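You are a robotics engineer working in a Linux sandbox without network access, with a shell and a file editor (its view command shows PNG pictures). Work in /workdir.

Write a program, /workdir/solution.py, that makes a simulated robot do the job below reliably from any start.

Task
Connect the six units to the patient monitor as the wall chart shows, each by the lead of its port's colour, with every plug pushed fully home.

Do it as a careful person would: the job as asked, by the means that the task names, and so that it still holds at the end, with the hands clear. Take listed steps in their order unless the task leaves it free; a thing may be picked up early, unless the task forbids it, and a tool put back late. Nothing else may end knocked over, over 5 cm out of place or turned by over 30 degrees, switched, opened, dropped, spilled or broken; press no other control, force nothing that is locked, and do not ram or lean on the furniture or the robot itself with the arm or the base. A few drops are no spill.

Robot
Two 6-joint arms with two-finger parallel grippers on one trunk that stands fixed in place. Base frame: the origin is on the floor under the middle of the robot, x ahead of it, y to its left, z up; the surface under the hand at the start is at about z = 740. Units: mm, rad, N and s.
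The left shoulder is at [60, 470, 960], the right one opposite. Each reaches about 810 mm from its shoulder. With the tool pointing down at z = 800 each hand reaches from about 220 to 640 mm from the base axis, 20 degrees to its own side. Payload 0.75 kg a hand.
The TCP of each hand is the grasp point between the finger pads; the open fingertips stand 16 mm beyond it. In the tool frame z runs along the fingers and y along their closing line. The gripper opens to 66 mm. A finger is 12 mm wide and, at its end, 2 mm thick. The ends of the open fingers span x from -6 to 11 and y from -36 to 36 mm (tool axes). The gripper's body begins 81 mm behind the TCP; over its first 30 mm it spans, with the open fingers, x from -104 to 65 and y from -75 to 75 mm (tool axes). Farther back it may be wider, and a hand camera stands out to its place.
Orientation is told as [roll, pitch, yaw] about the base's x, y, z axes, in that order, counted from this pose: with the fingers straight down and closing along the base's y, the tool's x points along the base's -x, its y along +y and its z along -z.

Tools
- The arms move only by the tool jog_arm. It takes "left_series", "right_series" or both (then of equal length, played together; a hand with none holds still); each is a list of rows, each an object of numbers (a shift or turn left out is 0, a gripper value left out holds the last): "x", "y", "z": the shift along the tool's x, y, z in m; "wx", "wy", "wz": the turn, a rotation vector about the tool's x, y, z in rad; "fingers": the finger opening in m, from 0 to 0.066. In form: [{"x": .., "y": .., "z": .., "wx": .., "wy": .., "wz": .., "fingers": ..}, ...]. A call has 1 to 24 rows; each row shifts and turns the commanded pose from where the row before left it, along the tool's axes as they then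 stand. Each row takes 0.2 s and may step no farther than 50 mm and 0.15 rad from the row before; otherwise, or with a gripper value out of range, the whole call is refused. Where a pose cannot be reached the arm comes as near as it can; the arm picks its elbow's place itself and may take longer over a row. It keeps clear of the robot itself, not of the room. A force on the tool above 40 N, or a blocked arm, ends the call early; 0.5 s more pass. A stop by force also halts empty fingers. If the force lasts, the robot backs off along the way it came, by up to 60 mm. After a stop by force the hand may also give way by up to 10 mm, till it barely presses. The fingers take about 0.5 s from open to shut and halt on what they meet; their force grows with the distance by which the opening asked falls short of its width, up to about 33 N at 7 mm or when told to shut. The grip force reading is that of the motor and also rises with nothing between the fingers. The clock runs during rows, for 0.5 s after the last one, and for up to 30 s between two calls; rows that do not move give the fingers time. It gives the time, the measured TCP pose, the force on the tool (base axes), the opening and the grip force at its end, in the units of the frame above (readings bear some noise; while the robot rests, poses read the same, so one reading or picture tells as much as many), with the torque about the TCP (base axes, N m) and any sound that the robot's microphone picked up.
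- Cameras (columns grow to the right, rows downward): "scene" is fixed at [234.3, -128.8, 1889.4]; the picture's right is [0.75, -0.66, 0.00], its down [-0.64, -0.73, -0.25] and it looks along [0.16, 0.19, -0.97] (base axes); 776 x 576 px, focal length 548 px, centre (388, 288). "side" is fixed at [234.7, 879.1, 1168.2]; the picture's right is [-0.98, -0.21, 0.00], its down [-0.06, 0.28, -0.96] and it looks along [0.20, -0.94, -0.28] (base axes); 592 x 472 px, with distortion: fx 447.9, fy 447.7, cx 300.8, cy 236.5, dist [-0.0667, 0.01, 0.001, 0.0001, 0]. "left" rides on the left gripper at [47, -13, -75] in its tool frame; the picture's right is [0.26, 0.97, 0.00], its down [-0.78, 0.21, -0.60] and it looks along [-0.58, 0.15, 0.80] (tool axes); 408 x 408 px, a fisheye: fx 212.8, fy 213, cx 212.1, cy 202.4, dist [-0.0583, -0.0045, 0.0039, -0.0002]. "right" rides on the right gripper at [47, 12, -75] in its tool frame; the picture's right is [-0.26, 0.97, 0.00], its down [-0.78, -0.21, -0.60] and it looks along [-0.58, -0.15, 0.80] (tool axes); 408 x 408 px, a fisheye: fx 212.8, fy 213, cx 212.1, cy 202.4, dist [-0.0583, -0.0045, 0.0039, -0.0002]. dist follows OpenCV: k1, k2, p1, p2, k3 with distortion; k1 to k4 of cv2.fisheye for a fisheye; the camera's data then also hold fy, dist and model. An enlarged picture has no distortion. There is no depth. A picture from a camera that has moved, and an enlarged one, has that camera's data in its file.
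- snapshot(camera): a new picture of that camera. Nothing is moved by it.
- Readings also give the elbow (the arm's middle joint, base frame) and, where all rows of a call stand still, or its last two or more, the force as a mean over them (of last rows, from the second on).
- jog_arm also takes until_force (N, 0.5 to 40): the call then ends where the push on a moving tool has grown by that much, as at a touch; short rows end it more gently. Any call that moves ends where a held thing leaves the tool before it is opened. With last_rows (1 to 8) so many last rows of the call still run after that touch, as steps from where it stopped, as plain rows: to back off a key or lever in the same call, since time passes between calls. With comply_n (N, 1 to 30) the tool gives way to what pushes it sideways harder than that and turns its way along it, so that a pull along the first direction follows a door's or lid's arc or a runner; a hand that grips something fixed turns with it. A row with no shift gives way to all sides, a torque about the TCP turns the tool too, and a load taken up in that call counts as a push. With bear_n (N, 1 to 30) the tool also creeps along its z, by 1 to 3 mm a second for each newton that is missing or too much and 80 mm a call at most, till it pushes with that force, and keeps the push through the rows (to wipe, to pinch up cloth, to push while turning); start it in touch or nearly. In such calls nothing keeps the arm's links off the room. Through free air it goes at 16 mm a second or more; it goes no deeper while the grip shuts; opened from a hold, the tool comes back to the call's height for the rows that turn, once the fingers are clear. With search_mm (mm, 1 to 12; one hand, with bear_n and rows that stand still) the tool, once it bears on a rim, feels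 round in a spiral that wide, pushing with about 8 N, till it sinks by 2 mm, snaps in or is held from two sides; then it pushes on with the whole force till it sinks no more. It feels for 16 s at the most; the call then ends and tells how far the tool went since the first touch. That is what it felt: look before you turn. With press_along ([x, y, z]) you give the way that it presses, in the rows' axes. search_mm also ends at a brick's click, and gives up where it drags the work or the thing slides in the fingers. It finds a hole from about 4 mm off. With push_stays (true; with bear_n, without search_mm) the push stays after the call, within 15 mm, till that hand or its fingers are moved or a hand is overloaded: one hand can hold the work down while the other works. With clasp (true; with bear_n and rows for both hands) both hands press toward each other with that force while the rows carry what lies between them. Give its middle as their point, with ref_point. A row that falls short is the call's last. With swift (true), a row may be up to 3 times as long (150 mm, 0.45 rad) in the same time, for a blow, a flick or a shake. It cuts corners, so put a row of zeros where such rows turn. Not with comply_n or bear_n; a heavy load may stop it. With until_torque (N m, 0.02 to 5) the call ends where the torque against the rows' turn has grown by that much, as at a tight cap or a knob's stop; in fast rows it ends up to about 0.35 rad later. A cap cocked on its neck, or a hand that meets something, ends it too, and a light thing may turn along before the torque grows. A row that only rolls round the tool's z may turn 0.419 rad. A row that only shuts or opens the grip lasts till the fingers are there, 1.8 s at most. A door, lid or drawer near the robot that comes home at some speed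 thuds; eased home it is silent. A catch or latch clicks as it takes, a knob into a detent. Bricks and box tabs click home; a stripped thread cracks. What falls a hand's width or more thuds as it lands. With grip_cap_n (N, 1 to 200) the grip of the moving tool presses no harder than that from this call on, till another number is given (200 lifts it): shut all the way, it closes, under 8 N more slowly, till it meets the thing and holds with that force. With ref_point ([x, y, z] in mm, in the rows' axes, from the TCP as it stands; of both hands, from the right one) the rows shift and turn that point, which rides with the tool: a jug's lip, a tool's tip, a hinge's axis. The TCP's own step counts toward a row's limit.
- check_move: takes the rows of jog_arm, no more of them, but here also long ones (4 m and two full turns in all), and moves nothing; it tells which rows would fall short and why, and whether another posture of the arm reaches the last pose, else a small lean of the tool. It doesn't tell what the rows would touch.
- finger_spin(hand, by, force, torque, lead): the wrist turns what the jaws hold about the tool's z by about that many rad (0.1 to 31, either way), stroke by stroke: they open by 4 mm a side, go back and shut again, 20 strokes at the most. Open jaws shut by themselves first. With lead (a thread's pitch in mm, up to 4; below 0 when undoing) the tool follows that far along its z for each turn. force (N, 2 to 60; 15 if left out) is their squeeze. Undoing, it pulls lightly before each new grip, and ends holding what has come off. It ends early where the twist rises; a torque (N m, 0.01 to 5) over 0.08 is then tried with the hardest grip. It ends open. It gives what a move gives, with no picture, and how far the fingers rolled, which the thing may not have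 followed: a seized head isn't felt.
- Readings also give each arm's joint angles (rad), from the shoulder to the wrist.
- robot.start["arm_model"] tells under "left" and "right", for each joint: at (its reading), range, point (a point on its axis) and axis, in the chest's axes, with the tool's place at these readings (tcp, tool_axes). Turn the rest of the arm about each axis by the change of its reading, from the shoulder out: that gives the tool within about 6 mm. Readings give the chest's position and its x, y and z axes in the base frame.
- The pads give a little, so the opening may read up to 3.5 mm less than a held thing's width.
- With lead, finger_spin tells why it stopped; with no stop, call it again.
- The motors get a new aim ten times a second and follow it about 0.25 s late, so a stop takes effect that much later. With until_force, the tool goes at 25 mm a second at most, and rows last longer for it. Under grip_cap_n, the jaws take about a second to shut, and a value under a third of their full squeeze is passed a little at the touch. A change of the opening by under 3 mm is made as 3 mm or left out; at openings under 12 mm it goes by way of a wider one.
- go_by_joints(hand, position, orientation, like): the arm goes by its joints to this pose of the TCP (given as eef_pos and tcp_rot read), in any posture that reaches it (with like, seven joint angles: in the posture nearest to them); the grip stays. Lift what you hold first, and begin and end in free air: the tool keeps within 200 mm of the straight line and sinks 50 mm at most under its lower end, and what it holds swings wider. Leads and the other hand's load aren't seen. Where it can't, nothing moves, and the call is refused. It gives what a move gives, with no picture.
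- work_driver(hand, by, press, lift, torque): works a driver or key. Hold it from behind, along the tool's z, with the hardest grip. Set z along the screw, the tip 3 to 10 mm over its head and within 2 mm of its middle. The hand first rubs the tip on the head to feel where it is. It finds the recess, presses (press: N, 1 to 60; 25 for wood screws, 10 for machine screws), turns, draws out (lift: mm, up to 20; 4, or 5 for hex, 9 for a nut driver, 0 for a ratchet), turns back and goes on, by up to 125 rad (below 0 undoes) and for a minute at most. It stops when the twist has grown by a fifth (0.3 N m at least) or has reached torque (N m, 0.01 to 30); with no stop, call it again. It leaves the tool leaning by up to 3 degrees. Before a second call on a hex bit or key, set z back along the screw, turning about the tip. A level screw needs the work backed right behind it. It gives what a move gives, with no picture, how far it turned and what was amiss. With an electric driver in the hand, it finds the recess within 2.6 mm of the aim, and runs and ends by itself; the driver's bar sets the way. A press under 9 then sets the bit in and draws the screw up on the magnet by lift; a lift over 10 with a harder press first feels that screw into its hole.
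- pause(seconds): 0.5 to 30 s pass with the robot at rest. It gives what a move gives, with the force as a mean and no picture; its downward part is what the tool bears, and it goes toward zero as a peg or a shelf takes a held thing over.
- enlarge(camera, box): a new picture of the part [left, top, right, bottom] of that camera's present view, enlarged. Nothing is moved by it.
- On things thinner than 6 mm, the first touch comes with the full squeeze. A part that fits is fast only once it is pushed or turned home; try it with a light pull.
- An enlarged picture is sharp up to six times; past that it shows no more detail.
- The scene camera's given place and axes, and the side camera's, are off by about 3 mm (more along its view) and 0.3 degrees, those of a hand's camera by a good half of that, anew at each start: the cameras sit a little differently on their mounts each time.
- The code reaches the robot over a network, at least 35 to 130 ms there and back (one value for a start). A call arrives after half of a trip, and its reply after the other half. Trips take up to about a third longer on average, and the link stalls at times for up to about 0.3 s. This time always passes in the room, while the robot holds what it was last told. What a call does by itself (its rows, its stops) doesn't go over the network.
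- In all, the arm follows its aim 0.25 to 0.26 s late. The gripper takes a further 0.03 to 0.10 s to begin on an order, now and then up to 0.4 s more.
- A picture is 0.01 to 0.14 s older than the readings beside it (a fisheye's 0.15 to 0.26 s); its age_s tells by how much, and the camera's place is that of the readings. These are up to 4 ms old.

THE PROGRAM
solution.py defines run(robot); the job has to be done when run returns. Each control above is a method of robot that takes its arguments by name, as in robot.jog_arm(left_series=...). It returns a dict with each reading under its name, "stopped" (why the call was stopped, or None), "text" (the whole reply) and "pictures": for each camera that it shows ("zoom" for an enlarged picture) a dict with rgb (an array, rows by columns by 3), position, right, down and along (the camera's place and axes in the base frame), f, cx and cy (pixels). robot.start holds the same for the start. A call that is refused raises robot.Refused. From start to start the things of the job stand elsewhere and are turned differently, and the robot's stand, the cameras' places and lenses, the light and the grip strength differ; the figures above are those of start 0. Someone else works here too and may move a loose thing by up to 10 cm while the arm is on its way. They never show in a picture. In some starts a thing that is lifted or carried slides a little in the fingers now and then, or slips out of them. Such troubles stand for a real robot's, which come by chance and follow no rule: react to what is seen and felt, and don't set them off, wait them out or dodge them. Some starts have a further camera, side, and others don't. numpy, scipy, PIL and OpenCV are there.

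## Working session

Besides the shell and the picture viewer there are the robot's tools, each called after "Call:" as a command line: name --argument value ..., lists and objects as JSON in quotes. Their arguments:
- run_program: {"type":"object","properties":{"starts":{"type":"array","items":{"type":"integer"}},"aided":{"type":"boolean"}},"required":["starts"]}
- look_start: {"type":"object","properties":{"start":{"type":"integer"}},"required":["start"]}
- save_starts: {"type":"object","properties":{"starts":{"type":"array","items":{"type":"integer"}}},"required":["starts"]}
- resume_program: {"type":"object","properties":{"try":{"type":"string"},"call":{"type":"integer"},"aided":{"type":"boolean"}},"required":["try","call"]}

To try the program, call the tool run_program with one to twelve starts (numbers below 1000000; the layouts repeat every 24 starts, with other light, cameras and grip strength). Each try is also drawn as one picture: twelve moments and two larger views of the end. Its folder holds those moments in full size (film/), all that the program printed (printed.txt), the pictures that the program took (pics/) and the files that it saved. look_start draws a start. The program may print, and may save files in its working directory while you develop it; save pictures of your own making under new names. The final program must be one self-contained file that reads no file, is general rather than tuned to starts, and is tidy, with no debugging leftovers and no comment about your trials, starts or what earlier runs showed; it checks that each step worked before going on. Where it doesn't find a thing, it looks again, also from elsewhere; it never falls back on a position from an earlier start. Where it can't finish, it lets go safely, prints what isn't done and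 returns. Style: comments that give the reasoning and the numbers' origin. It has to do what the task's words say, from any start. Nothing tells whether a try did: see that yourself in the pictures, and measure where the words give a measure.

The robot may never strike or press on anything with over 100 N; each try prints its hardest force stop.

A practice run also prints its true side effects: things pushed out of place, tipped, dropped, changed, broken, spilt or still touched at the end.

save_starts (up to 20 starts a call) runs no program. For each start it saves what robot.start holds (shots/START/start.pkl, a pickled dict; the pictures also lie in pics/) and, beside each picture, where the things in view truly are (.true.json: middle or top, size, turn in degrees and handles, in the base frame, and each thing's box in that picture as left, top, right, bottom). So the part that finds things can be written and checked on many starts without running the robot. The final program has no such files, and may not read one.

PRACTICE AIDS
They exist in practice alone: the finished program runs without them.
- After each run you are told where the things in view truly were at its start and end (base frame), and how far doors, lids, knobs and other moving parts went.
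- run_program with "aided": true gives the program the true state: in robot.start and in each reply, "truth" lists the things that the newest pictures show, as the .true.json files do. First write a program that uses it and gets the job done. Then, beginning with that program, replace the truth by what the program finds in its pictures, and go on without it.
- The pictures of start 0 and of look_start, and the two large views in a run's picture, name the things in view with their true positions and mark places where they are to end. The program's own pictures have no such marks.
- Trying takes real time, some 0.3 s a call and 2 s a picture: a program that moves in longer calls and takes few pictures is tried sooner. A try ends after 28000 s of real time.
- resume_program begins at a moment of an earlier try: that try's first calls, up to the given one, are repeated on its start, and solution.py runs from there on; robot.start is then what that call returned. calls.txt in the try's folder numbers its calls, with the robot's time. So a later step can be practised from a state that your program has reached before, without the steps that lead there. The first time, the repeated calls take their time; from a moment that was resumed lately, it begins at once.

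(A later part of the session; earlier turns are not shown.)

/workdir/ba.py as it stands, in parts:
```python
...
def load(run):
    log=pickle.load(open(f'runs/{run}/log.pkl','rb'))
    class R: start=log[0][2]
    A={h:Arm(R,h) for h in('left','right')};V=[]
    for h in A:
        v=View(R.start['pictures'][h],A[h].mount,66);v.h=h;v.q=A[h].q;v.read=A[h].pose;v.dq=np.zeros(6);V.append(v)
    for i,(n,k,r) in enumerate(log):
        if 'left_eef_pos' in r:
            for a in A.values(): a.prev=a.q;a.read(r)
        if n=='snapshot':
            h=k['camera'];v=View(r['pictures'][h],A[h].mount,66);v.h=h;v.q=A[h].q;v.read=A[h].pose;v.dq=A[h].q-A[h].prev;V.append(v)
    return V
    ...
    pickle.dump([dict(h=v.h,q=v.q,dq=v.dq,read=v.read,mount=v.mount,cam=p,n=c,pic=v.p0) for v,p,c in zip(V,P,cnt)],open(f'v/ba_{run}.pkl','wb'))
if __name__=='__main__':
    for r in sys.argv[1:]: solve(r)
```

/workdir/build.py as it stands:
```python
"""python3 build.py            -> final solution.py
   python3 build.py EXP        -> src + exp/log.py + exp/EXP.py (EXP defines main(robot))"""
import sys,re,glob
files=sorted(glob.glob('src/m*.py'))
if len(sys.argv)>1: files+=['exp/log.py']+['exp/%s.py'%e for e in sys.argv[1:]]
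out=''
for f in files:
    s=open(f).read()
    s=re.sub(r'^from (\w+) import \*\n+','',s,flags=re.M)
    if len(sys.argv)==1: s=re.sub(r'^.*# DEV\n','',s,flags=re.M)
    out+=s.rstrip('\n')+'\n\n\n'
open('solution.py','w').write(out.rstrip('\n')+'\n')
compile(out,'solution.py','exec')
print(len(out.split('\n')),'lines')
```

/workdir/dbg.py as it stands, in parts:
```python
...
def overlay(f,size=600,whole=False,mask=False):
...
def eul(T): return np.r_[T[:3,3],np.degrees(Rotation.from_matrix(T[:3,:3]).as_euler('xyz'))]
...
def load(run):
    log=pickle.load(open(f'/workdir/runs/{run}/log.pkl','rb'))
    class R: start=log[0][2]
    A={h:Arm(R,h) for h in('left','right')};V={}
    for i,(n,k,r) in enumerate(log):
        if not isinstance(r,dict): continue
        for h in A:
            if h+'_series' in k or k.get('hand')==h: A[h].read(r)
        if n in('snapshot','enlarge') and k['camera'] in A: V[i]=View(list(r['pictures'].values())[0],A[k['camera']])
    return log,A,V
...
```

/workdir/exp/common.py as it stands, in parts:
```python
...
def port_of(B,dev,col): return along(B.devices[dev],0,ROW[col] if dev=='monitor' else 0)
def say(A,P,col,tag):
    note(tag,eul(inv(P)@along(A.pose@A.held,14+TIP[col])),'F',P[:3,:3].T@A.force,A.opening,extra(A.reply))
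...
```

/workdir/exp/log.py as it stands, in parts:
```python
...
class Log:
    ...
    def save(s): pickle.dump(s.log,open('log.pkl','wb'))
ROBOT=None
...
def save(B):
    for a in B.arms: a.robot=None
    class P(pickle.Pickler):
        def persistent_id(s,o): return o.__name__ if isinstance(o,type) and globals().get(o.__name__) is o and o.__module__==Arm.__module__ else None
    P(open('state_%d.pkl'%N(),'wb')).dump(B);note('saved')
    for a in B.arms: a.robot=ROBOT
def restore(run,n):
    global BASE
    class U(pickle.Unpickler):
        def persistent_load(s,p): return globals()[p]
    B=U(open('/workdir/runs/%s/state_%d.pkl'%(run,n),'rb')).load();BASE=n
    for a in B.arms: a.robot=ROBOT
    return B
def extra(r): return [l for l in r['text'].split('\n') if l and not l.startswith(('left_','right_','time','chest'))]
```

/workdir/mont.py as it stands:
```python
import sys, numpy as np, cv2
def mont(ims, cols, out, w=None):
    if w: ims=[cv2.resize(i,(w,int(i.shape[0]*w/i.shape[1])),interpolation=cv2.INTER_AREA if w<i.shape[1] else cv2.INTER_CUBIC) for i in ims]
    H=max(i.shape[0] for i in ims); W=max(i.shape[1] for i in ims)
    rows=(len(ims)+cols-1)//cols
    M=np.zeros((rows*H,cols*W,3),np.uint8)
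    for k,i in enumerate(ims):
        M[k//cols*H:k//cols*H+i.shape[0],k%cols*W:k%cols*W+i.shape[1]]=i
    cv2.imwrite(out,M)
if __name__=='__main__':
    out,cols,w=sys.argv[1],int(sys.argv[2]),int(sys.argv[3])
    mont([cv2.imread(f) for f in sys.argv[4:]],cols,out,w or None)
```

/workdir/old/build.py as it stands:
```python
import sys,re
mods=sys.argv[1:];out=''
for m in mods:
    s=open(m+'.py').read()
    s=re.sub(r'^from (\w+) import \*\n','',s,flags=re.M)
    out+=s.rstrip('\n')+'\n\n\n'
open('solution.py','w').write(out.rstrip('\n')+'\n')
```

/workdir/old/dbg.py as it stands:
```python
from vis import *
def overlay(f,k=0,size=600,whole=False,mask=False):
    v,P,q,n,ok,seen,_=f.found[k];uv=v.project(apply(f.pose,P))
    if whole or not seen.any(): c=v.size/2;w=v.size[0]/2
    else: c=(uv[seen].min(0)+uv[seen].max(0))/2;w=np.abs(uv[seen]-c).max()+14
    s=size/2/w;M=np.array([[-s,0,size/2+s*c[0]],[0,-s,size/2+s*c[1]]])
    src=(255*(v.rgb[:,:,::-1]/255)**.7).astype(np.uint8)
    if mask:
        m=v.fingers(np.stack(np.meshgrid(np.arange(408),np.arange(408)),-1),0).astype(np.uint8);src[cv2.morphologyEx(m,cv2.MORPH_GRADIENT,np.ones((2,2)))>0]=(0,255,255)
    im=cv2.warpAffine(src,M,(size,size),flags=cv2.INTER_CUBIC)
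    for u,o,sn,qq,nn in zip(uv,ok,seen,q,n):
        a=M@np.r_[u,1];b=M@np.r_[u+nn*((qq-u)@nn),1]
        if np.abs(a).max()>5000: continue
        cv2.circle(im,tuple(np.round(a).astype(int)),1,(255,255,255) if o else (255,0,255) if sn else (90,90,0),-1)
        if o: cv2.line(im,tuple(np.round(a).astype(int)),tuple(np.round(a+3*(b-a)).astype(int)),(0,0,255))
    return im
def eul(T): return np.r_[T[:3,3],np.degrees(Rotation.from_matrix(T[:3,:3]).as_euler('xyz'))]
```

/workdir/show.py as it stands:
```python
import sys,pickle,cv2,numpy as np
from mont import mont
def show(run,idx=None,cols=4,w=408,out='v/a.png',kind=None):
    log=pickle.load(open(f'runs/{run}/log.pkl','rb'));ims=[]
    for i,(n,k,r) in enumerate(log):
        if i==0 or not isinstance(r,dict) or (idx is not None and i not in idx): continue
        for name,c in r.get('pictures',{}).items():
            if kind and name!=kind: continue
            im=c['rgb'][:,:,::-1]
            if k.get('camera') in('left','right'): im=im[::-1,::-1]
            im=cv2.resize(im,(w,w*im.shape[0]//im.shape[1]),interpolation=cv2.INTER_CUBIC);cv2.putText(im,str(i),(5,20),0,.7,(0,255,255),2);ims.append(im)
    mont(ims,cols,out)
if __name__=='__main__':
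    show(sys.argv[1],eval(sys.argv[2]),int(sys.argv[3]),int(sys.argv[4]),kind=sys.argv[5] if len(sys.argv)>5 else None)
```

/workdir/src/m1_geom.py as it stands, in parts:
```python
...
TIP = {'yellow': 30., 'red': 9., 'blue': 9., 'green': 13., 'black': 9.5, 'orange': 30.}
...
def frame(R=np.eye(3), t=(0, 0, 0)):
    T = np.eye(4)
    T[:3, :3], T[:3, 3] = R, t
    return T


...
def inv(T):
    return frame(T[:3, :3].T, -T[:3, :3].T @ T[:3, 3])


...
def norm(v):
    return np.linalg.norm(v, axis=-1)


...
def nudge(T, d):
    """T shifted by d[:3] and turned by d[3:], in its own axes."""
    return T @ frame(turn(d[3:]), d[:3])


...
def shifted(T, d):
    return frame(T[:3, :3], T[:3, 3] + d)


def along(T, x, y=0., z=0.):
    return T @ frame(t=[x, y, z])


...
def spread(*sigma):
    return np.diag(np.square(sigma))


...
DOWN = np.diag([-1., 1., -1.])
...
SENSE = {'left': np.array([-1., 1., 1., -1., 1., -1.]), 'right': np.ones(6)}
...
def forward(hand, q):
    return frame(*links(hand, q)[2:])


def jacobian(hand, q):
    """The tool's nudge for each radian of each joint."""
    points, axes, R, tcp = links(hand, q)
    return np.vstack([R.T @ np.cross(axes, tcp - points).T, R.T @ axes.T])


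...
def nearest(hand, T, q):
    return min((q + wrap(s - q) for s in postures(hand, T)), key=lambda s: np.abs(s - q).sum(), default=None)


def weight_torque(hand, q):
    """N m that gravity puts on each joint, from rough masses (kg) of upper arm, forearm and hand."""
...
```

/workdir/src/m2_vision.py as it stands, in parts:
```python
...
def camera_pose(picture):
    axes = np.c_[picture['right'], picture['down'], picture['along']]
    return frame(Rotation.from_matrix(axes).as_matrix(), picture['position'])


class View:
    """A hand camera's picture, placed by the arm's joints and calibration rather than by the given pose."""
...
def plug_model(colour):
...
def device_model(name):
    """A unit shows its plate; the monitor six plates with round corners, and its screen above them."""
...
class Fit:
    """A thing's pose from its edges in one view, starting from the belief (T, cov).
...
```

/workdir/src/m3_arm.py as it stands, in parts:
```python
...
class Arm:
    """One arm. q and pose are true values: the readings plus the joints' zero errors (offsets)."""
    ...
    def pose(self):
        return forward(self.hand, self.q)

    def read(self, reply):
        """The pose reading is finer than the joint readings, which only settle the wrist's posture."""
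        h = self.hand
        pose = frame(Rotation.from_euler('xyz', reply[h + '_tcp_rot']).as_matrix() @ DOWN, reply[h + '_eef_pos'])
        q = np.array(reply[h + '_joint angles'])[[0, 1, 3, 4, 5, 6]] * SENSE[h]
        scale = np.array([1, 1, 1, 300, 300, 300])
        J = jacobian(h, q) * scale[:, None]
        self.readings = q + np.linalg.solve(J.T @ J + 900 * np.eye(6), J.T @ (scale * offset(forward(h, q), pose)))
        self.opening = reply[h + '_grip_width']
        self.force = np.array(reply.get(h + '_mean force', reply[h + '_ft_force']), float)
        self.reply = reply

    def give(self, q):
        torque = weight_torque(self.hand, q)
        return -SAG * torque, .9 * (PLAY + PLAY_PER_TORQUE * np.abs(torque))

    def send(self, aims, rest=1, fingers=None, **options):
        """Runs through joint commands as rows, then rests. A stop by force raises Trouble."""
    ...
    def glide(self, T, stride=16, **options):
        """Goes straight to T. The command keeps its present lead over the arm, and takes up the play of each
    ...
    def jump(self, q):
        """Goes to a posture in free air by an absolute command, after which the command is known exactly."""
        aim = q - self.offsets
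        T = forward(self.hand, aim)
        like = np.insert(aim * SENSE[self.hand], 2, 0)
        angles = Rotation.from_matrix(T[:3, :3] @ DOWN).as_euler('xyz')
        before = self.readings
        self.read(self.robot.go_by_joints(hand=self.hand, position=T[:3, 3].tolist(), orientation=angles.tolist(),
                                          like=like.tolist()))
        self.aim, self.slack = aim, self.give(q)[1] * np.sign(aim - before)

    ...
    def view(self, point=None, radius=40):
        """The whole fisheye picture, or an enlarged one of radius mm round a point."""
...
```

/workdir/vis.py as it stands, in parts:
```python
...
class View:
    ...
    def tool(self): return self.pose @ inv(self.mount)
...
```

View /workdir/v/a.png

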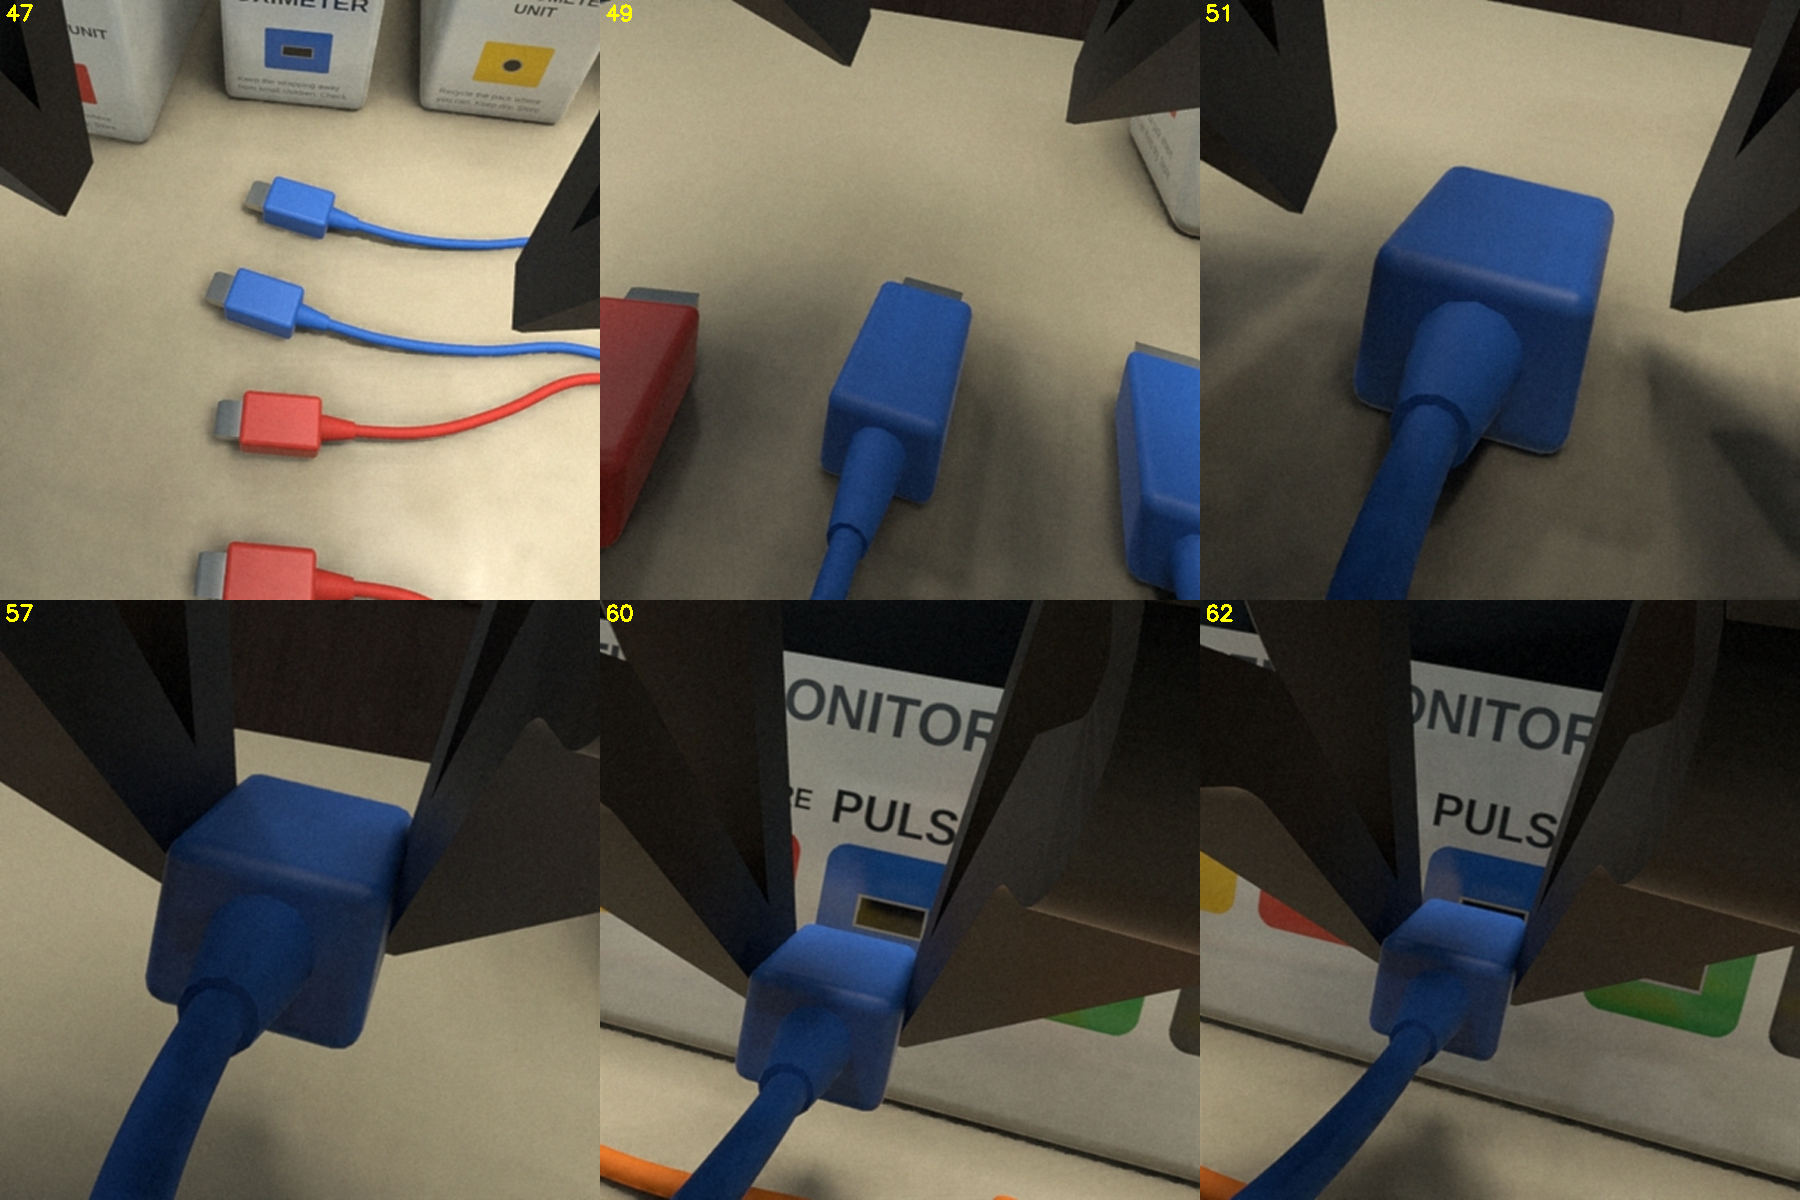

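```bash
cd /workdir && cat > an.py <<'EOF'
from dbg import *
def replay(runs,h):
    log=[]
    for run in runs.split('+'):
        run,_,n=run.partition(':');l=pickle.load(open(f'runs/{run}/log.pkl','rb'));log+=l[1 if log else 0:]
        if n: log=log[:int(n)+1]
    class R: start=log[0][2]
    A=Arm(R,h);C=forward(h,A.aim);out=[]
    for i,(n,k,r) in enumerate(log):
        if n=='go_by_joints' and k['hand']==h: C=frame(Rotation.from_euler('xyz',k['orientation']).as_matrix()@DOWN,k['position']);A.read(r);A.aim=nearest(h,C,A.readings)
        if n!='jog_arm' or h+'_series' not in k: continue
        path=[A.aim]
        for row in k[h+'_series']:
            C=nudge(C,np.array([row.get(a,0) for a in('x','y','z','wx','wy','wz')])*[1e3,1e3,1e3,1,1,1]);path.append(nearest(h,C,path[-1]))
        q0=A.readings;A.read(r);a0=A.aim;A.aim=path[-1]
        out.append((i,a0,A.aim,q0,A.readings,np.array(r[h+'_joint angles'])[[0,1,3,4,5,6]]*SENSE[h],A.force,path,k,r,A.give(A.q)))
        if r['stopped']: A.aim=A.readings.copy();C=A.pose
    return out
if __name__=='__main__':
    for i,a0,a,q0,q,qr,F,path,k,r,(sag,play) in replay(sys.argv[1],sys.argv[2]):
        if i<int(sys.argv[3]): continue
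        f=lambda x:' '.join('%6.1f'%v for v in np.clip(x,-999,999))
        print('%3d'%i,'dA',f((a-a0)*1e3),'| dq',f((q-q0)*1e3),'| e-sag',f((a-q-sag)*1e3),'| play',' '.join('%4.1f'%v for v in play*1e3))
EOF
python3 an.py 014_start0 left 0
```

```text
  3 dA -999.0  573.4   16.5  564.0 -630.2 -977.2 | dq -999.0  567.5   20.8  561.6 -643.3 -971.7 | e-sag   -3.6    5.1    4.7   -1.6    8.7   -1.3 | play  1.8 10.5  8.7  2.7  3.1  3.3
  5 dA   85.7  132.9 -201.4   37.8   90.8    9.9 | dq   83.4  133.6 -189.1   37.3   91.5    4.8 | e-sag   -1.3    6.3   -7.5   -1.8    7.8    3.7 | play  1.8 11.5  8.7  2.7  3.1  3.3
  7 dA  267.2 -117.4  500.2 -999.0 -314.2  999.0 | dq  263.9 -100.1  483.5 -999.0 -300.7  999.0 | e-sag    2.0  -13.6    8.1   -7.5   -7.4    4.9 | play  1.8 10.2  8.1  2.7  3.1  3.3
  8 dA  200.4  -88.0  375.2 -999.0 -235.6  999.0 | dq  197.5  -91.8  376.2 -999.0 -249.4  999.0 | e-sag    4.9  -12.5    5.9   10.7    3.3   -5.0 | play  1.8  8.8  7.5  2.7  3.1  3.3
 10 dA -275.6  230.1 -253.1  999.0 -964.6  199.5 | dq -267.3  212.0 -241.8  999.0 -953.7  193.5 | e-sag   -3.5    8.8   -5.3   -4.4   -1.2    1.0 | play  1.8 10.4  7.5  2.7  3.1  3.3
 12 dA -258.3  337.4 -783.9 -623.0 -570.3 -825.2 | dq -261.9  337.8 -780.4 -630.1 -571.8 -816.4 | e-sag    0.1   14.0   -7.4   -3.6   -0.9   -7.8 | play  1.8 13.3  8.3  2.7  3.1  3.3
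 13 dA -177.6  231.9 -539.0 -428.3 -392.1 -567.3 | dq -176.2  233.3 -539.4 -429.4 -392.4 -568.9 | e-sag   -1.3   14.7   -6.9   -2.9   -1.4   -6.3 | play  1.8 14.4  8.3  2.7  3.1  3.3
 15 dA -116.7  259.4  -82.5  399.2  -91.9  -73.5 | dq -117.9  266.1  -96.0  394.6  -90.6  -73.5 | e-sag   -0.1    9.2    6.2    1.0   -2.1   -6.3 | play  1.8 14.9  8.1  2.7  3.1  3.3
 17 dA  492.5 -529.9  541.5  999.0  279.0 -779.7 | dq  489.3 -509.1  543.5  999.0  275.1 -779.1 | e-sag    3.1  -14.2    5.2   11.4    2.4   -6.9 | play  1.8 13.6  8.6  2.7  3.1  3.3
 18 dA  703.0 -363.7  884.3  999.0  497.4 -999.0 | dq  704.3 -373.8  881.8  999.0  497.6 -999.0 | e-sag    1.9  -11.1    5.6    1.6    2.7   -4.0 | play  1.8 10.0  7.5  2.7  3.1  3.3
 20 dA  166.8 -347.5 -246.9 -732.8  999.0  952.8 | dq  168.1 -348.5 -233.6 -752.4  999.0  963.3 | e-sag    0.6  -11.8   -4.6   14.0    1.7  -14.5 | play  1.8  9.1  9.1  2.7  3.1  3.3
 21 dA  157.0 -327.0 -232.3 -689.7  999.0  896.7 | dq  151.1 -341.5 -229.9 -666.2  999.0  876.8 | e-sag    6.5   -3.2   -7.7   -7.3    3.8    5.4 | play  1.8  6.1  8.8  2.7  3.1  3.3
 40 dA -443.7  391.7  502.1  -89.3 -999.0  138.4 | dq -430.7  381.7  491.3  -97.5 -999.0  144.8 | e-sag   -6.5   11.6    2.3    1.5   -1.0   -1.1 | play  1.8  8.6  8.3  2.7  3.1  3.3
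 42 dA  430.9 -392.8 -501.4   94.6  999.0 -144.7 | dq  419.6 -380.7 -482.0   98.5  999.0 -142.4 | e-sag    4.9   -5.2  -16.2   -3.0   11.0   -3.3 | play  1.8  6.1  8.8  2.7  3.1  3.3
 46 dA -361.6  533.2  202.0  -19.2 -413.1  -45.2 | dq -354.0  520.7  175.4  -19.5 -394.7  -44.8 | e-sag   -2.8   14.1    9.4   -2.5   -8.5   -3.7 | play  1.8  9.6  8.3  2.7  3.1  3.3
 48 dA -291.2  556.9 -224.5  827.6  140.0 -999.0 | dq -290.4  562.3 -210.5  817.7  125.3 -999.0 | e-sag   -3.6   13.3   -6.9    1.8    3.1   -7.2 | play  1.8 12.0  7.0  2.7  3.1  3.3
 50 dA   -5.6  104.4   26.8   57.6  -98.5 -119.7 | dq   -7.6  109.2   14.4   57.3  -87.5 -123.8 | e-sag   -1.6    8.7    4.7    2.8   -8.2   -3.1 | play  1.8 12.1  6.6  2.7  3.1  3.3
 52 dA    8.0   15.2  -25.2  -10.1  -13.0   11.2 | dq    0.6   13.7  -13.3   -1.8  -16.3    3.2 | e-sag    5.7   10.3   -7.2   -5.4   -4.8    4.9 | play  1.8 12.2  6.6  2.7  3.1  3.3
 53 dA    3.8    1.5   14.6   -2.9    9.7    1.3 | dq    4.9   -0.2    4.2   -4.3    2.3    4.2 | e-sag    4.6   12.0    3.2   -4.0    2.5    2.0 | play  1.8 12.2  6.6  2.7  3.1  3.3
 54 dA   -4.7    1.7  -16.1    6.9    1.0   -9.6 | dq    0.7    0.8   -4.2    0.8    0.4   -2.6 | e-sag   -0.8   12.8   -8.7    2.1    3.2   -4.9 | play  1.8 12.2  6.6  2.7  3.1  3.3
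 55 dA    0.0    0.0    0.0    0.0    0.0    0.0 | dq   -0.4    0.0    0.9    3.2   -0.2   -4.6 | e-sag   -0.4   12.8   -9.6   -1.1    3.4   -0.4 | play  1.8 12.2  6.6  2.7  3.1  3.3
 56 dA    0.0 -111.7   29.0  -29.4   47.5   65.8 | dq   -0.2  -80.3   11.1  -26.5   49.4   59.6 | e-sag   -0.3  -18.8    8.8   -4.5    1.6    5.8 | play  1.8 12.0  6.8  2.7  3.1  3.3
 58 dA -302.9  106.1 -180.4  412.4 -615.6  564.0 | dq -304.2   73.7 -163.4  392.6 -601.8  581.7 | e-sag    1.0   16.3   -6.4   16.6  -10.5  -11.9 | play  1.8 13.4  7.9  2.7  3.1  3.3
 59 dA   28.7   28.9  -55.2  -30.7  -12.8   48.4 | dq   28.5   29.5  -51.6  -19.2  -19.6   42.9 | e-sag    1.2   16.2   -9.8    5.1   -3.4   -6.4 | play  1.8 13.7  7.9  2.7  3.1  3.3
 61 dA   22.3   32.2  -76.1  -60.5   10.4   89.4 | dq   24.6   33.1  -79.3  -66.1    5.4   97.3 | e-sag   -1.1   15.9   -6.4   10.6    1.9  -14.4 | play  1.8 14.0  8.1  2.7  3.1  3.3
 63 dA    9.9   17.4  -34.7  -22.8   -7.5   34.3 | dq    5.4   22.4  -40.5  -16.4    0.3   27.5 | e-sag    3.4   11.1   -0.5    4.2   -5.8   -7.6 | play  1.8 14.1  8.1  2.7  3.1  3.3
```

```bash
cd /workdir && cat > t5.py <<'EOF'
from an import *
for i,a0,a,q0,q,qr,F,path,k,r,(sag,play) in replay('014_start0','left'):
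    if i<50: continue
    f=lambda x:' '.join('%6.1f'%v for v in np.clip(x,-999,999))
    T=forward('left',a);
    print('%3d'%i,'raw e-sag',f((a-qr-sag)*1e3),'| q-qr',f((q-qr)*1e3),'| cmd-meas',T[:3,3]-r['left_eef_pos'],'FKraw-meas',forward('left',qr)[:3,3]-r['left_eef_pos'],len(k['left_series']),r['left_ft_force'],r['left_ft_torque'])
    if i>=59: print(k['left_series'])
print(r['text'])
EOF
python3 t5.py
```

```text
 50 raw e-sag   -2.4    8.7    5.3    3.8   -8.0   -3.9 | q-qr   -0.8   -0.0    0.6    0.9    0.2   -0.9 | cmd-meas [ 2.78 -2.42  3.6 ] FKraw-meas [ 0.15  0.11 -0.03] 5 [-1.1, 0.7, 3.6] [0.11, 0.08, 0.15]
 52 raw e-sag    5.6   11.0   -7.9   -6.4   -2.9    5.3 | q-qr   -0.1    0.7   -0.7   -0.9    1.9    0.4 | cmd-meas [ 5.63 -1.72  4.58] FKraw-meas [ 0.19 -0.13  0.04] 2 [-5.8, 3.3, 4.6] [0.19, -0.01, 0.09]
 53 raw e-sag    3.4   12.5    3.7   -3.2    4.8   -0.4 | q-qr   -1.2    0.5    0.5    0.8    2.3   -2.4 | cmd-meas [1.76 1.58 3.11] FKraw-meas [ 0.46 -0.06 -0.02] 2 [1.2, -1.0, 1.9] [-0.15, -0.06, -0.14]
 54 raw e-sag   -1.3   12.2   -7.4    1.7    2.8   -6.9 | q-qr   -0.5   -0.7    1.3   -0.4   -0.4   -2.0 | cmd-meas [ 5.3  -3.02  5.24] FKraw-meas [0.41 0.03 0.01] 2 [-5.0, 5.0, 4.2] [-0.17, 0.01, -0.04]
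 55 raw e-sag   -1.3   12.2   -7.4   -0.3    2.8   -0.9 | q-qr   -0.9   -0.6    2.2    0.8   -0.6   -0.6 | cmd-meas [ 5.1  -3.12  5.14] FKraw-meas [ 0.52 -0.02  0.08] 4 [-3.5, 2.4, 2.6] [-0.09, 0.03, 0.05]
 56 raw e-sag   -1.3  -17.8    8.0   -4.1    3.4    4.8 | q-qr   -1.0    1.1   -0.7    0.3    1.8   -1.0 | cmd-meas [ 3.34 -2.27 14.5 ] FKraw-meas [0.18 0.21 0.1 ] 5 [6.7, -5.3, -7.5] [-0.1, -0.07, -0.13]
 58 raw e-sag   -0.2   18.1   -6.5   18.5   -8.5  -15.2 | q-qr   -1.2    1.7   -0.1    1.9    2.0   -3.3 | cmd-meas [ 4.   -6.43  7.81] FKraw-meas [ 0.41 -0.01  0.8 ] 18 [-5.1, 7.1, 3.5] [0.06, 0.01, 0.2]
 59 raw e-sag    0.5   17.4   -9.6   10.9   -4.1  -12.8 | q-qr   -0.7    1.2    0.3    5.7   -0.6   -6.4 | cmd-meas [ 4.73 -5.55  8.9 ] FKraw-meas [0.18 0.3  0.47] 4 [-5.6, 6.4, 4.2] [0.15, -0.09, 0.09]
[{'x': -0.0056896, 'y': 0.0027136, 'z': 0.0068803, 'wx': -0.0010326, 'wy': -8.21e-05, 'wz': -0.0087776}, {'x': -0.0054623, 'y': 0.0007556, 'z': 0.006098, 'wx': 0.0020784, 'wy': -0.0027863, 'wz': -0.0016226}, {'x': 0.0, 'y': 0.0, 'z': 0.0, 'wx': 0.0, 'wy': 0.0, 'wz': 0.0}, {'x': 0.0, 'y': 0.0, 'z': 0.0, 'wx': 0.0, 'wy': 0.0, 'wz': 0.0}]
 61 raw e-sag   -1.2   17.2   -6.4   11.3    3.6  -15.5 | q-qr   -0.1    1.3   -0.1    0.6    1.7   -1.1 | cmd-meas [ 3.87 -4.64  9.02] FKraw-meas [ 0.03 -0.45  0.73] 4 [-6.0, 7.0, 3.7] [-0.11, -0.01, -0.18]
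[{'x': -0.0073612, 'y': 0.0014961, 'z': 0.0056599, 'wx': -0.0082342, 'wy': -0.003056, 'wz': 0.0005968}, {'x': -0.0071557, 'y': 0.0002135, 'z': 0.005707, 'wx': -0.0020747, 'wy': -0.0021731, 'wz': 0.0005778}, {'x': 0.0, 'y': 0.0, 'z': 0.0, 'wx': 0.0, 'wy': 0.0, 'wz': 0.0}, {'x': 0.0, 'y': 0.0, 'z': 0.0, 'wx': 0.0, 'wy': 0.0, 'wz': 0.0}]
 63 raw e-sag    3.7   11.9   -1.0    7.4   -3.8  -11.1 | q-qr    0.3    0.8   -0.5    3.2    2.0   -3.6 | cmd-meas [ 4.35 -3.1   9.72] FKraw-meas [-0.46 -0.45  0.06] 3 [-5.8, 8.5, 3.3] [-0.09, -0.01, -0.17]
[{'x': -0.0054169, 'y': -0.0013567, 'z': 0.0058969, 'wx': 0.0072725, 'wy': -0.0019672, 'wz': -0.0001414}, {'x': 0.0, 'y': 0.0, 'z': 0.0, 'wx': 0.0, 'wy': 0.0, 'wz': 0.0}, {'x': 0.0, 'y': 0.0, 'z': 0.0, 'wx': 0.0, 'wy': 0.0, 'wz': 0.0}]
time: 137.3
left_eef_pos: [506.8, 44.7, 792.8]
left_tcp_rot: [0.016, -0.8, -0.248]
left_ft_force: [-5.8, 8.5, 3.3]
left_mean force: [-6.38, 7.63, 3.42]
left_ft_torque: [-0.09, -0.01, -0.17]
left_grip_width: 16.7
left_gripper_force: 33.1
left_joint angles: [0.908, 0.836, 0.0, 1.398, -1.14, 0.518, 1.583]
left_elbow: [222.2, 263.1, 1116.9]
right_eef_pos: [336.7, -466.3, 1147.6]
right_tcp_rot: [0.091, -0.334, -0.152]
right_ft_force: [0.8, 0.3, -4.1]
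right_mean force: [1.24, 0.56, -4.92]
right_ft_torque: [-0.05, -0.14, -0.03]
right_grip_width: 65.9
right_gripper_force: 0.0
right_joint angles: [-0.021, -0.457, 0.0, 1.758, 0.047, 1.501, 0.119]
right_elbow: [-19.0, -467.9, 1255.0]
left joints allow a turn about the tool's z of: [4.538, -1.396]
chest position: [-0.1, 0.0, 960.0]
chest axes: [[1.0, 0.0, 0.0], [0.0, 1.0, 0.0], [0.0, 0.0, 1.0]]
```

```bash
cd /workdir && cat >> exp/common.py <<'EOF'
def raw(A,rows,**k):
    A.read(ROBOT.jog_arm(**{A.hand+'_series':rows},**k));A.aim=A.readings.copy()
EOF
cat > exp/e6.py <<'EOF'
def main(robot):
    B=restore('014_start0',63);A=B.arms[0];col='blue';P=port_of(B,'monitor',col)
    d=A.held[:3,0]
    raw(A,[{}]*2,bear_n=25,search_mm=4,press_along=d.tolist());say(A,P,col,'search');print(A.reply['time'])
    A.view(P[:3,3],40)
    raw(A,[{}]*4);say(A,P,col,'rest')
    raw(A,[{'fingers':.03}]+[{}]*3);say(A,P,col,'open')
    A.view(P[:3,3],40)
    raw(A,[{'z':-.015}]*3);say(A,P,col,'back')
    A.view(P[:3,3],40)
EOF
python3 build.py common e6
```

```text
1087 lines
```

Call:
resume_program --try "014_start0" --call 63

```text
start 0: the program ran to its end; ended at 151 s after 7 calls; force stops 1, the hardest at 40 N; side effects: none; picture: runs/015_start0/film.png
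truly, at the start (base frame, mm): red lead middle [367.0, 210.0, 743.0]; red plug middle [372.0, 341.0, 747.0], turned -7.0 degrees; red plug middle [417.0, 335.0, 747.0], turned -7.0 degrees; blue lead middle [457.0, 209.0, 744.0]; blue plug middle [462.0, 339.0, 747.0], turned -21.0 degrees; blue plug middle [505.0, 323.0, 747.0], turned -21.0 degrees; yellow lead middle [385.0, 20.0, 743.0]; yellow plug middle [348.0, 116.0, 747.0], turned 8.0 degrees; yellow plug middle [394.0, 123.0, 747.0], turned 8.0 degrees; orange lead middle [486.0, 119.0, 743.0]; orange plug middle [439.0, 27.0, 747.0], turned 166.0 degrees; orange plug middle [483.0, 16.0, 747.0], turned 166.0 degrees; green lead middle [263.0, -135.0, 743.0]; green plug middle [282.0, -263.0, 747.0], turned -161.0 degrees; green plug middle [325.0, -248.0, 747.0], turned -161.0 degrees; black lead middle [415.0, -226.0, 743.0]
truly, at the end (base frame, mm): red lead middle [367.0, 210.0, 743.0]; red plug middle [372.0, 341.0, 747.0], turned -7.0 degrees; red plug middle [417.0, 335.0, 747.0], turned -7.0 degrees; blue lead middle [448.0, 116.0, 745.0]; blue plug middle [517.0, 60.0, 748.0], turned -152.0 degrees; blue plug middle [469.0, 257.0, 747.0], turned -20.0 degrees; yellow lead middle [385.0, 20.0, 743.0]; yellow plug middle [348.0, 116.0, 747.0], turned 8.0 degrees; yellow plug middle [394.0, 123.0, 747.0], turned 9.0 degrees; orange lead middle [487.0, 113.0, 743.0]; orange plug middle [458.0, 12.0, 747.0], turned 173.0 degrees; orange plug middle [483.0, 16.0, 747.0], turned 165.0 degrees; green lead middle [263.0, -135.0, 743.0]; green plug middle [282.0, -263.0, 747.0], turned -161.0 degrees; green plug middle [325.0, -248.0, 747.0], turned -161.0 degrees; black lead middle [415.0, -226.0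, 743.0]
64 search [  6.88 -11.16  -7.14   0.66   3.87  -1.85] F [-13.99   4.54   2.84] 17.0 ["left joints allow a turn about the tool's z of: [4.363, -1.745]", 'the left tool went since the first touch: [6.6, -8.0, -4.6]', 'stops so far: 1, the hardest at 40 N', 'stopped in row 2 (left hand): the force on the tool passed its limit at 40 N (the readings are from after the stop); the commanded pose is now the measured one']
145.4
66 rest [  6.77 -11.08  -7.14   0.66   3.87  -1.85] F [ 6.64 -5.76 -2.99] 17.0 ["left joints allow a turn about the tool's z of: [4.363, -1.745]", 'stops so far: 1, the hardest at 40 N']
67 open [  6.   -11.28  -7.86   0.43   4.12  -1.64] F [ 4.17 -3.78 -2.74] 30.0 ["left joints allow a turn about the tool's z of: [4.363, -1.745]", 'stops so far: 1, the hardest at 40 N']
69 back [-23.65  -7.99  19.44   0.87   4.3   -1.98] F [ 9.31 -6.79 -5.2 ] 30.0 ["left joints allow a turn about the tool's z of: [4.363, -1.571]", 'stops so far: 1, the hardest at 40 N']
calls 7 real 29 s, in calls 29 s
```

```bash
cd /workdir && python3 show.py 015_start0 None 3 600
```

```text
(no output)
```

View /workdir/v/a.png

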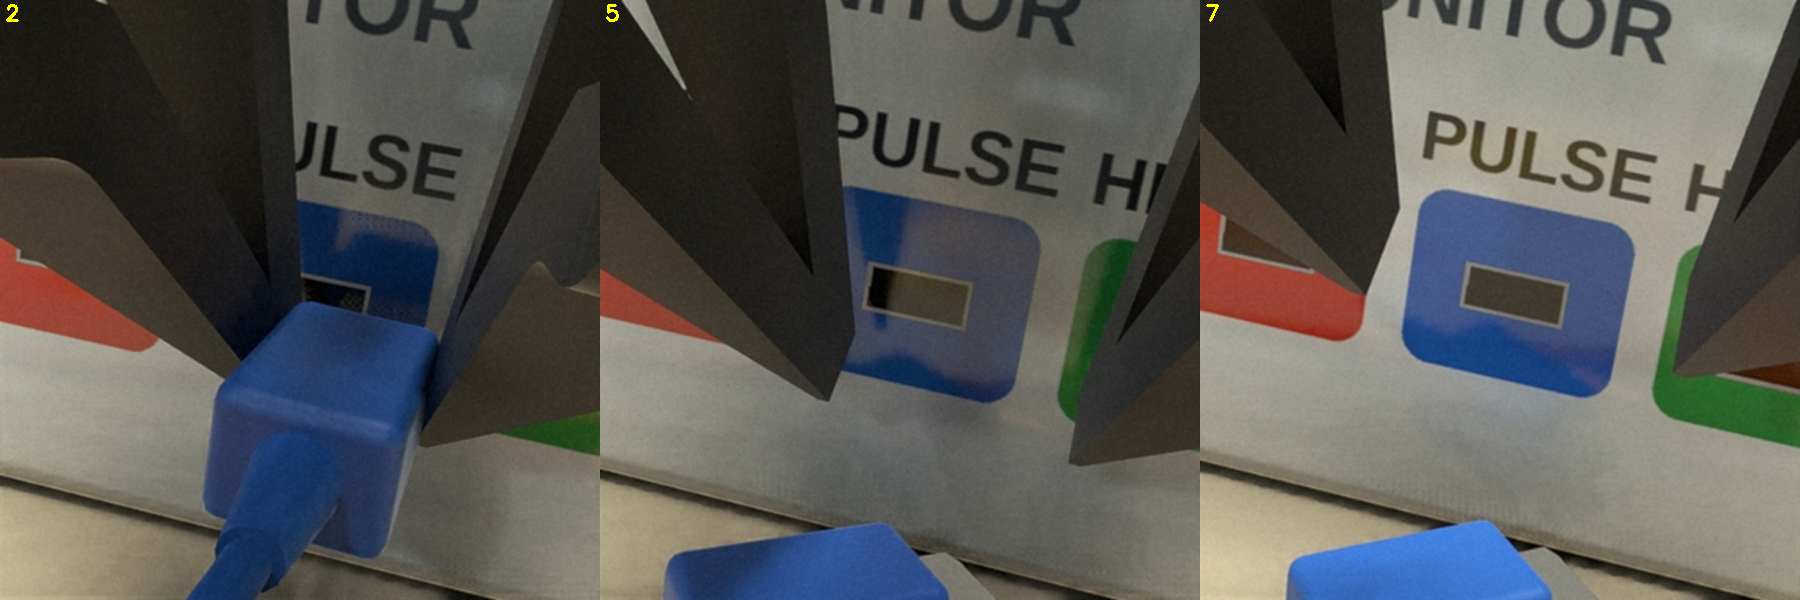

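```bash
cd /workdir && cat >> dbg.py <<'EOF'
def state(run,n):
    import m6_job
    class U(pickle.Unpickler):
        def persistent_load(s,p): return getattr(m6_job,p)
    return U(open(f'/workdir/runs/{run}/state_{n}.pkl','rb')).load()
def views(B,run):
    log=pickle.load(open(f'/workdir/runs/{run}/log.pkl','rb'));A={a.hand:a for a in B.arms};V={}
    for i,(n,k,r) in enumerate(log):
        for h in A:
            if h+'_series' in k or k.get('hand')==h: A[h].read(r)
        if n in('snapshot','enlarge') and k['camera'] in A: V[i]=View(list(r['pictures'].values())[0],A[k['camera']])
    return log,V
EOF
cat > t5.py <<'EOF'
from dbg import *
from m6_job import *
B=state('014_start0',63);A=B.arms[0];H=A.held;log,V=views(B,'015_start0');ims=[]
v=V[2];f=Fit(v,v.tool@H,spread(4,.6,3,.015,.1,.01),plug_model('blue'));print(f.hits,f.share,eul(inv(v.tool@H)@f.pose));ims.append(overlay(f,600,True))
for i in (5,7):
    v=V[i];M=B.devices['monitor'];f=Fit(v,M,spread(4,2,2,.003,.003,.003),device_model('monitor'));print(f.hits,f.share,eul(inv(M)@f.pose));ims.append(overlay(f,600,True))
mont(ims,3,'v/a.png');print(log[1][2]['text'])
EOF
python3 t5.py
```

```text
26 0.7222222222222222 [-7.33  0.32  0.92  0.13 -6.71 -0.76]
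24 0.4067796610169492 [-0.15 -2.3   0.57 -0.01  0.    0.  ]
78 1.0 [-1.05 -2.16  1.02 -0.01  0.01  0.01]
time: 145.4
left_eef_pos: [517.7, 35.6, 788.9]
left_tcp_rot: [0.03, -0.737, -0.285]
left_ft_force: [6.1, -7.0, -1.8]
left_mean force: [-13.08, 6.73, 2.84]
left_ft_torque: [-0.03, 0.04, 0.03]
left_grip_width: 17.0
left_gripper_force: 33.0
left_joint angles: [0.888, 0.883, 0.0, 1.278, -0.908, 0.541, 1.311]
left_elbow: [230.0, 261.0, 1104.0]
right_eef_pos: [336.7, -466.5, 1147.9]
right_tcp_rot: [0.091, -0.333, -0.152]
right_ft_force: [0.8, 0.1, 0.1]
right_mean force: [1.01, 0.56, -4.39]
right_ft_torque: [-0.02, -0.1, -0.01]
right_grip_width: 65.9
right_gripper_force: 0.2
right_joint angles: [-0.021, -0.457, 0.0, 1.758, 0.047, 1.503, 0.119]
right_elbow: [-19.0, -468.0, 1254.8]
left joints allow a turn about the tool's z of: [4.363, -1.745]
the left tool went since the first touch: [6.6, -8.0, -4.6]
chest position: [0.0, 0.0, 960.0]
chest axes: [[1.0, 0.0, 0.0], [0.0, 1.0, 0.0], [0.0, 0.0, 1.0]]
stops so far: 1, the hardest at 40 N
stopped in row 2 (left hand): the force on the tool passed its limit at 40 N (the readings are from after the stop); the commanded pose is now the measured one
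```

View /workdir/v/a.png

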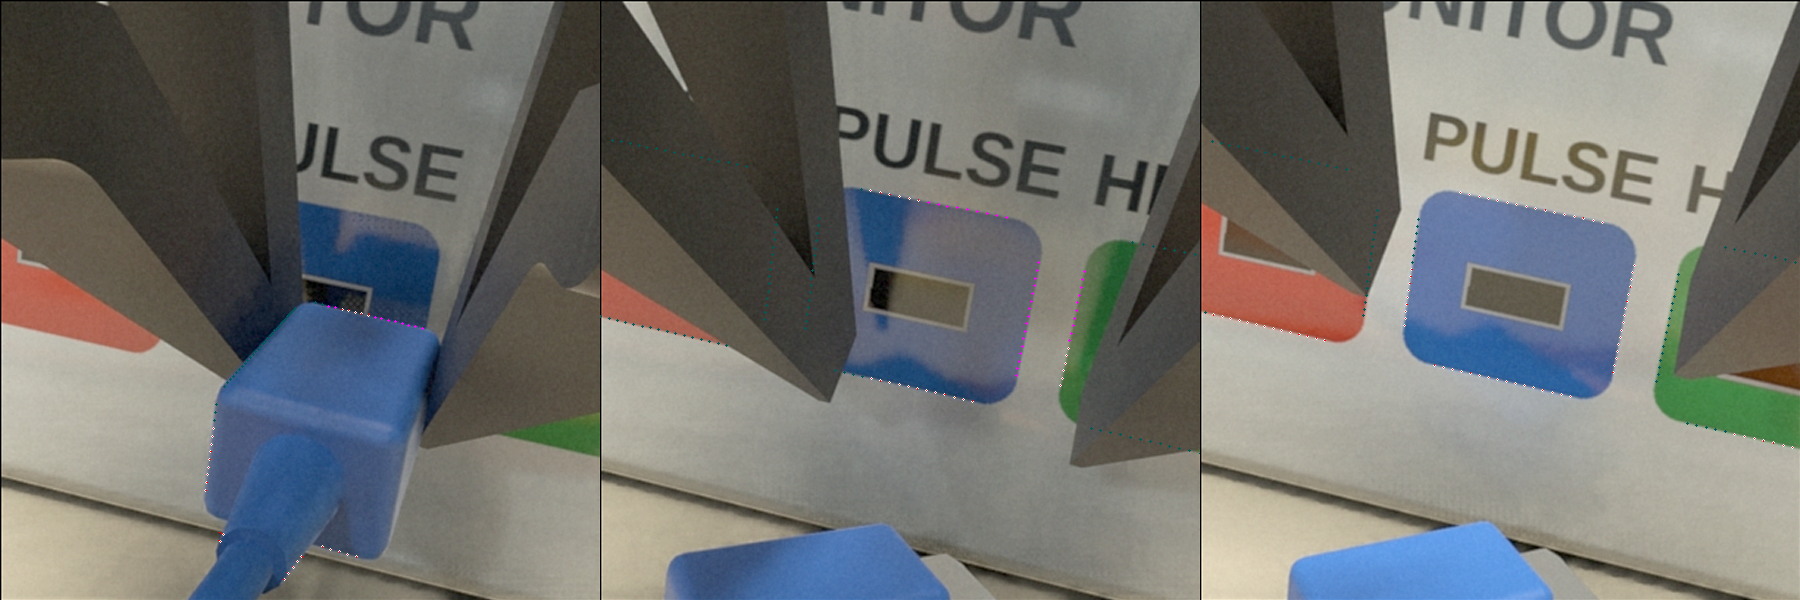

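```bash
cd /workdir; cat > t6.py <<'EOF'
from an import *
for run in sys.argv[1:]:
  for h in ('left','right'):
    E=[];Tq=[];G=[]
    for i,a0,a,q0,q,qr,F,path,k,r,(sag,play) in replay(run,h):
        if abs(q[4])<.3: continue
        T=forward(h,q);J=jacobian(h,q);R=T[:3,:3]
        tau=J.T@np.r_[R.T@r[h+'_ft_force']*1e-3,R.T@r[h+'_ft_torque']]
        E.append((a-q)*1e3);Tq.append(tau);G.append(weight_torque(h,q))
    E,Tq,G=map(np.array,(E,Tq,G))
    if len(E)<12: continue
    print(run,h,len(E))
    for j in range(6):
        X=np.c_[Tq[:,j],G[:,j],np.ones(len(E))];c=np.linalg.lstsq(X,E[:,j],rcond=None)[0];print('  ',j,c,'res %.1f'%np.std(E[:,j]-X@c),'e sd %.1f tau sd %.2f'%(E[:,j].std(),Tq[:,j].std()))
EOF
python3 t6.py 014_start0 011_start3 010_start5
```

```text
014_start0 left 26
   0 [-0.57  0.    0.86] res 3.1 e sd 3.2 tau sd 1.00
   1 [-5.35 -0.41 -7.22] res 5.8 e sd 10.1 tau sd 1.56
   2 [-3.54 -1.54 -0.72] res 4.8 e sd 7.4 tau sd 1.48
   3 [ -0.59 -12.33   1.09] res 6.5 e sd 7.4 tau sd 0.26
   4 [ 0.33 -2.5  -0.03] res 5.2 e sd 5.3 tau sd 1.38
   5 [-33.7   11.08  -3.42] res 5.4 e sd 5.7 tau sd 0.04
014_start0 right 13
   0 [-0.31  0.   -1.04] res 2.5 e sd 2.6 tau sd 1.07
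   1 [-6.1  -2.32  1.95] res 6.0 e sd 12.3 tau sd 1.67
   2 [-5.01 -5.26 13.31] res 6.2 e sd 11.4 tau sd 1.48
   3 [  2.48 -20.72   5.06] res 6.8 e sd 10.2 tau sd 0.32
   4 [ 0.13 -5.05  1.81] res 4.8 e sd 5.2 tau sd 1.25
   5 [ 54.76 -20.09  -2.51] res 6.5 e sd 7.5 tau sd 0.05
011_start3 left 26
   0 [1.19 0.   1.18] res 3.4 e sd 3.5 tau sd 0.59
   1 [-6.72  0.02 -9.86] res 10.3 e sd 11.7 tau sd 0.80
   2 [-3.82 -0.87 -6.02] res 5.1 e sd 10.0 tau sd 2.24
   3 [ -1.44 -11.89  -2.11] res 3.8 e sd 5.5 tau sd 0.30
   4 [ 0.33 -7.11 -0.01] res 5.6 e sd 5.9 tau sd 1.41
   5 [  39.69 -115.12    1.64] res 5.7 e sd 5.9 tau sd 0.04
011_start3 right 32
   0 [-0.5   0.    0.28] res 4.9 e sd 4.9 tau sd 0.75
   1 [-7.69 -0.07 -5.38] res 7.5 e sd 9.8 tau sd 0.81
   2 [-3.72  0.36 -5.16] res 4.7 e sd 9.0 tau sd 2.06
   3 [  2.98 -14.91   1.49] res 5.7 e sd 7.5 tau sd 0.27
   4 [  0.73 -10.16  -3.37] res 5.7 e sd 6.2 tau sd 1.19
   5 [  1.5  213.24  -0.17] res 6.9 e sd 7.1 tau sd 0.05
010_start5 left 41
   0 [0.93 0.   0.96] res 2.4 e sd 2.5 tau sd 0.91
   1 [-16.29  -1.53   3.8 ] res 6.1 e sd 9.9 tau sd 0.46
   2 [-3.52 -0.5  -3.5 ] res 3.2 e sd 6.8 tau sd 1.70
   3 [ -2.43 -26.08  -6.68] res 2.6 e sd 3.7 tau sd 0.39
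   4 [ 1.82 -6.06 -1.18] res 3.6 e sd 4.4 tau sd 1.17
   5 [-42.75 346.25  -1.97] res 4.6 e sd 5.3 tau sd 0.05
010_start5 right 41
   0 [-0.59  0.   -0.05] res 3.2 e sd 3.3 tau sd 0.85
   1 [-18.85  -1.24   5.74] res 7.8 e sd 10.5 tau sd 0.34
   2 [-4.41 -2.66  2.69] res 3.7 e sd 9.0 tau sd 1.81
   3 [ 8.81 -9.1  -0.1 ] res 3.6 e sd 4.5 tau sd 0.30
   4 [3.33 3.45 0.64] res 3.7 e sd 5.3 tau sd 1.13
   5 [  -28.7  -1492.05    -0.33] res 3.6 e sd 3.9 tau sd 0.04
```

```bash
cd /workdir && cat > exp/e6.py <<'EOF'
def main(robot):
    B=restore('014_start0',63);A=B.arms[0];col='blue';P=port_of(B,'monitor',col)
    at=lambda gap,y=0,z=0:along(P,-14-TIP[col]-gap,y,z)@inv(A.held)
    tip=lambda:(inv(P)@along(A.pose@A.held,14+TIP[col]))[:3,3]
    A.glide(at(12));say(A,P,col,'back')
    for g in (9,6,4,2.5,1.5):
        A.glide(at(g));say(A,P,col,'at')
    for k in range(3):
        if norm(tip()[1:])<.6: break
        A.glide(at(1));say(A,P,col,'fix')
    A.view(P[:3,3],40);save(B)
    for i in range(14):
        T=shifted(forward(A.hand,A.aim),1.5*P[:3,0]);A.send([nearest(A.hand,T,A.aim)],rest=2);say(A,P,col,'push')
        if -(P[:3,0]@A.force)>30: break
    A.view(P[:3,3],40);save(B)
EOF
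python3 - <<'EOF'
s=open('/workdir/exp/log.py').read()
s=s.replace("('left_','right_','time','chest')","('left_','right_','time','chest','left joints allow','right joints allow','stops so far')")
open('/workdir/exp/log.py','w').write(s)
EOF
python3 build.py common e6
```

```text
1092 lines
```

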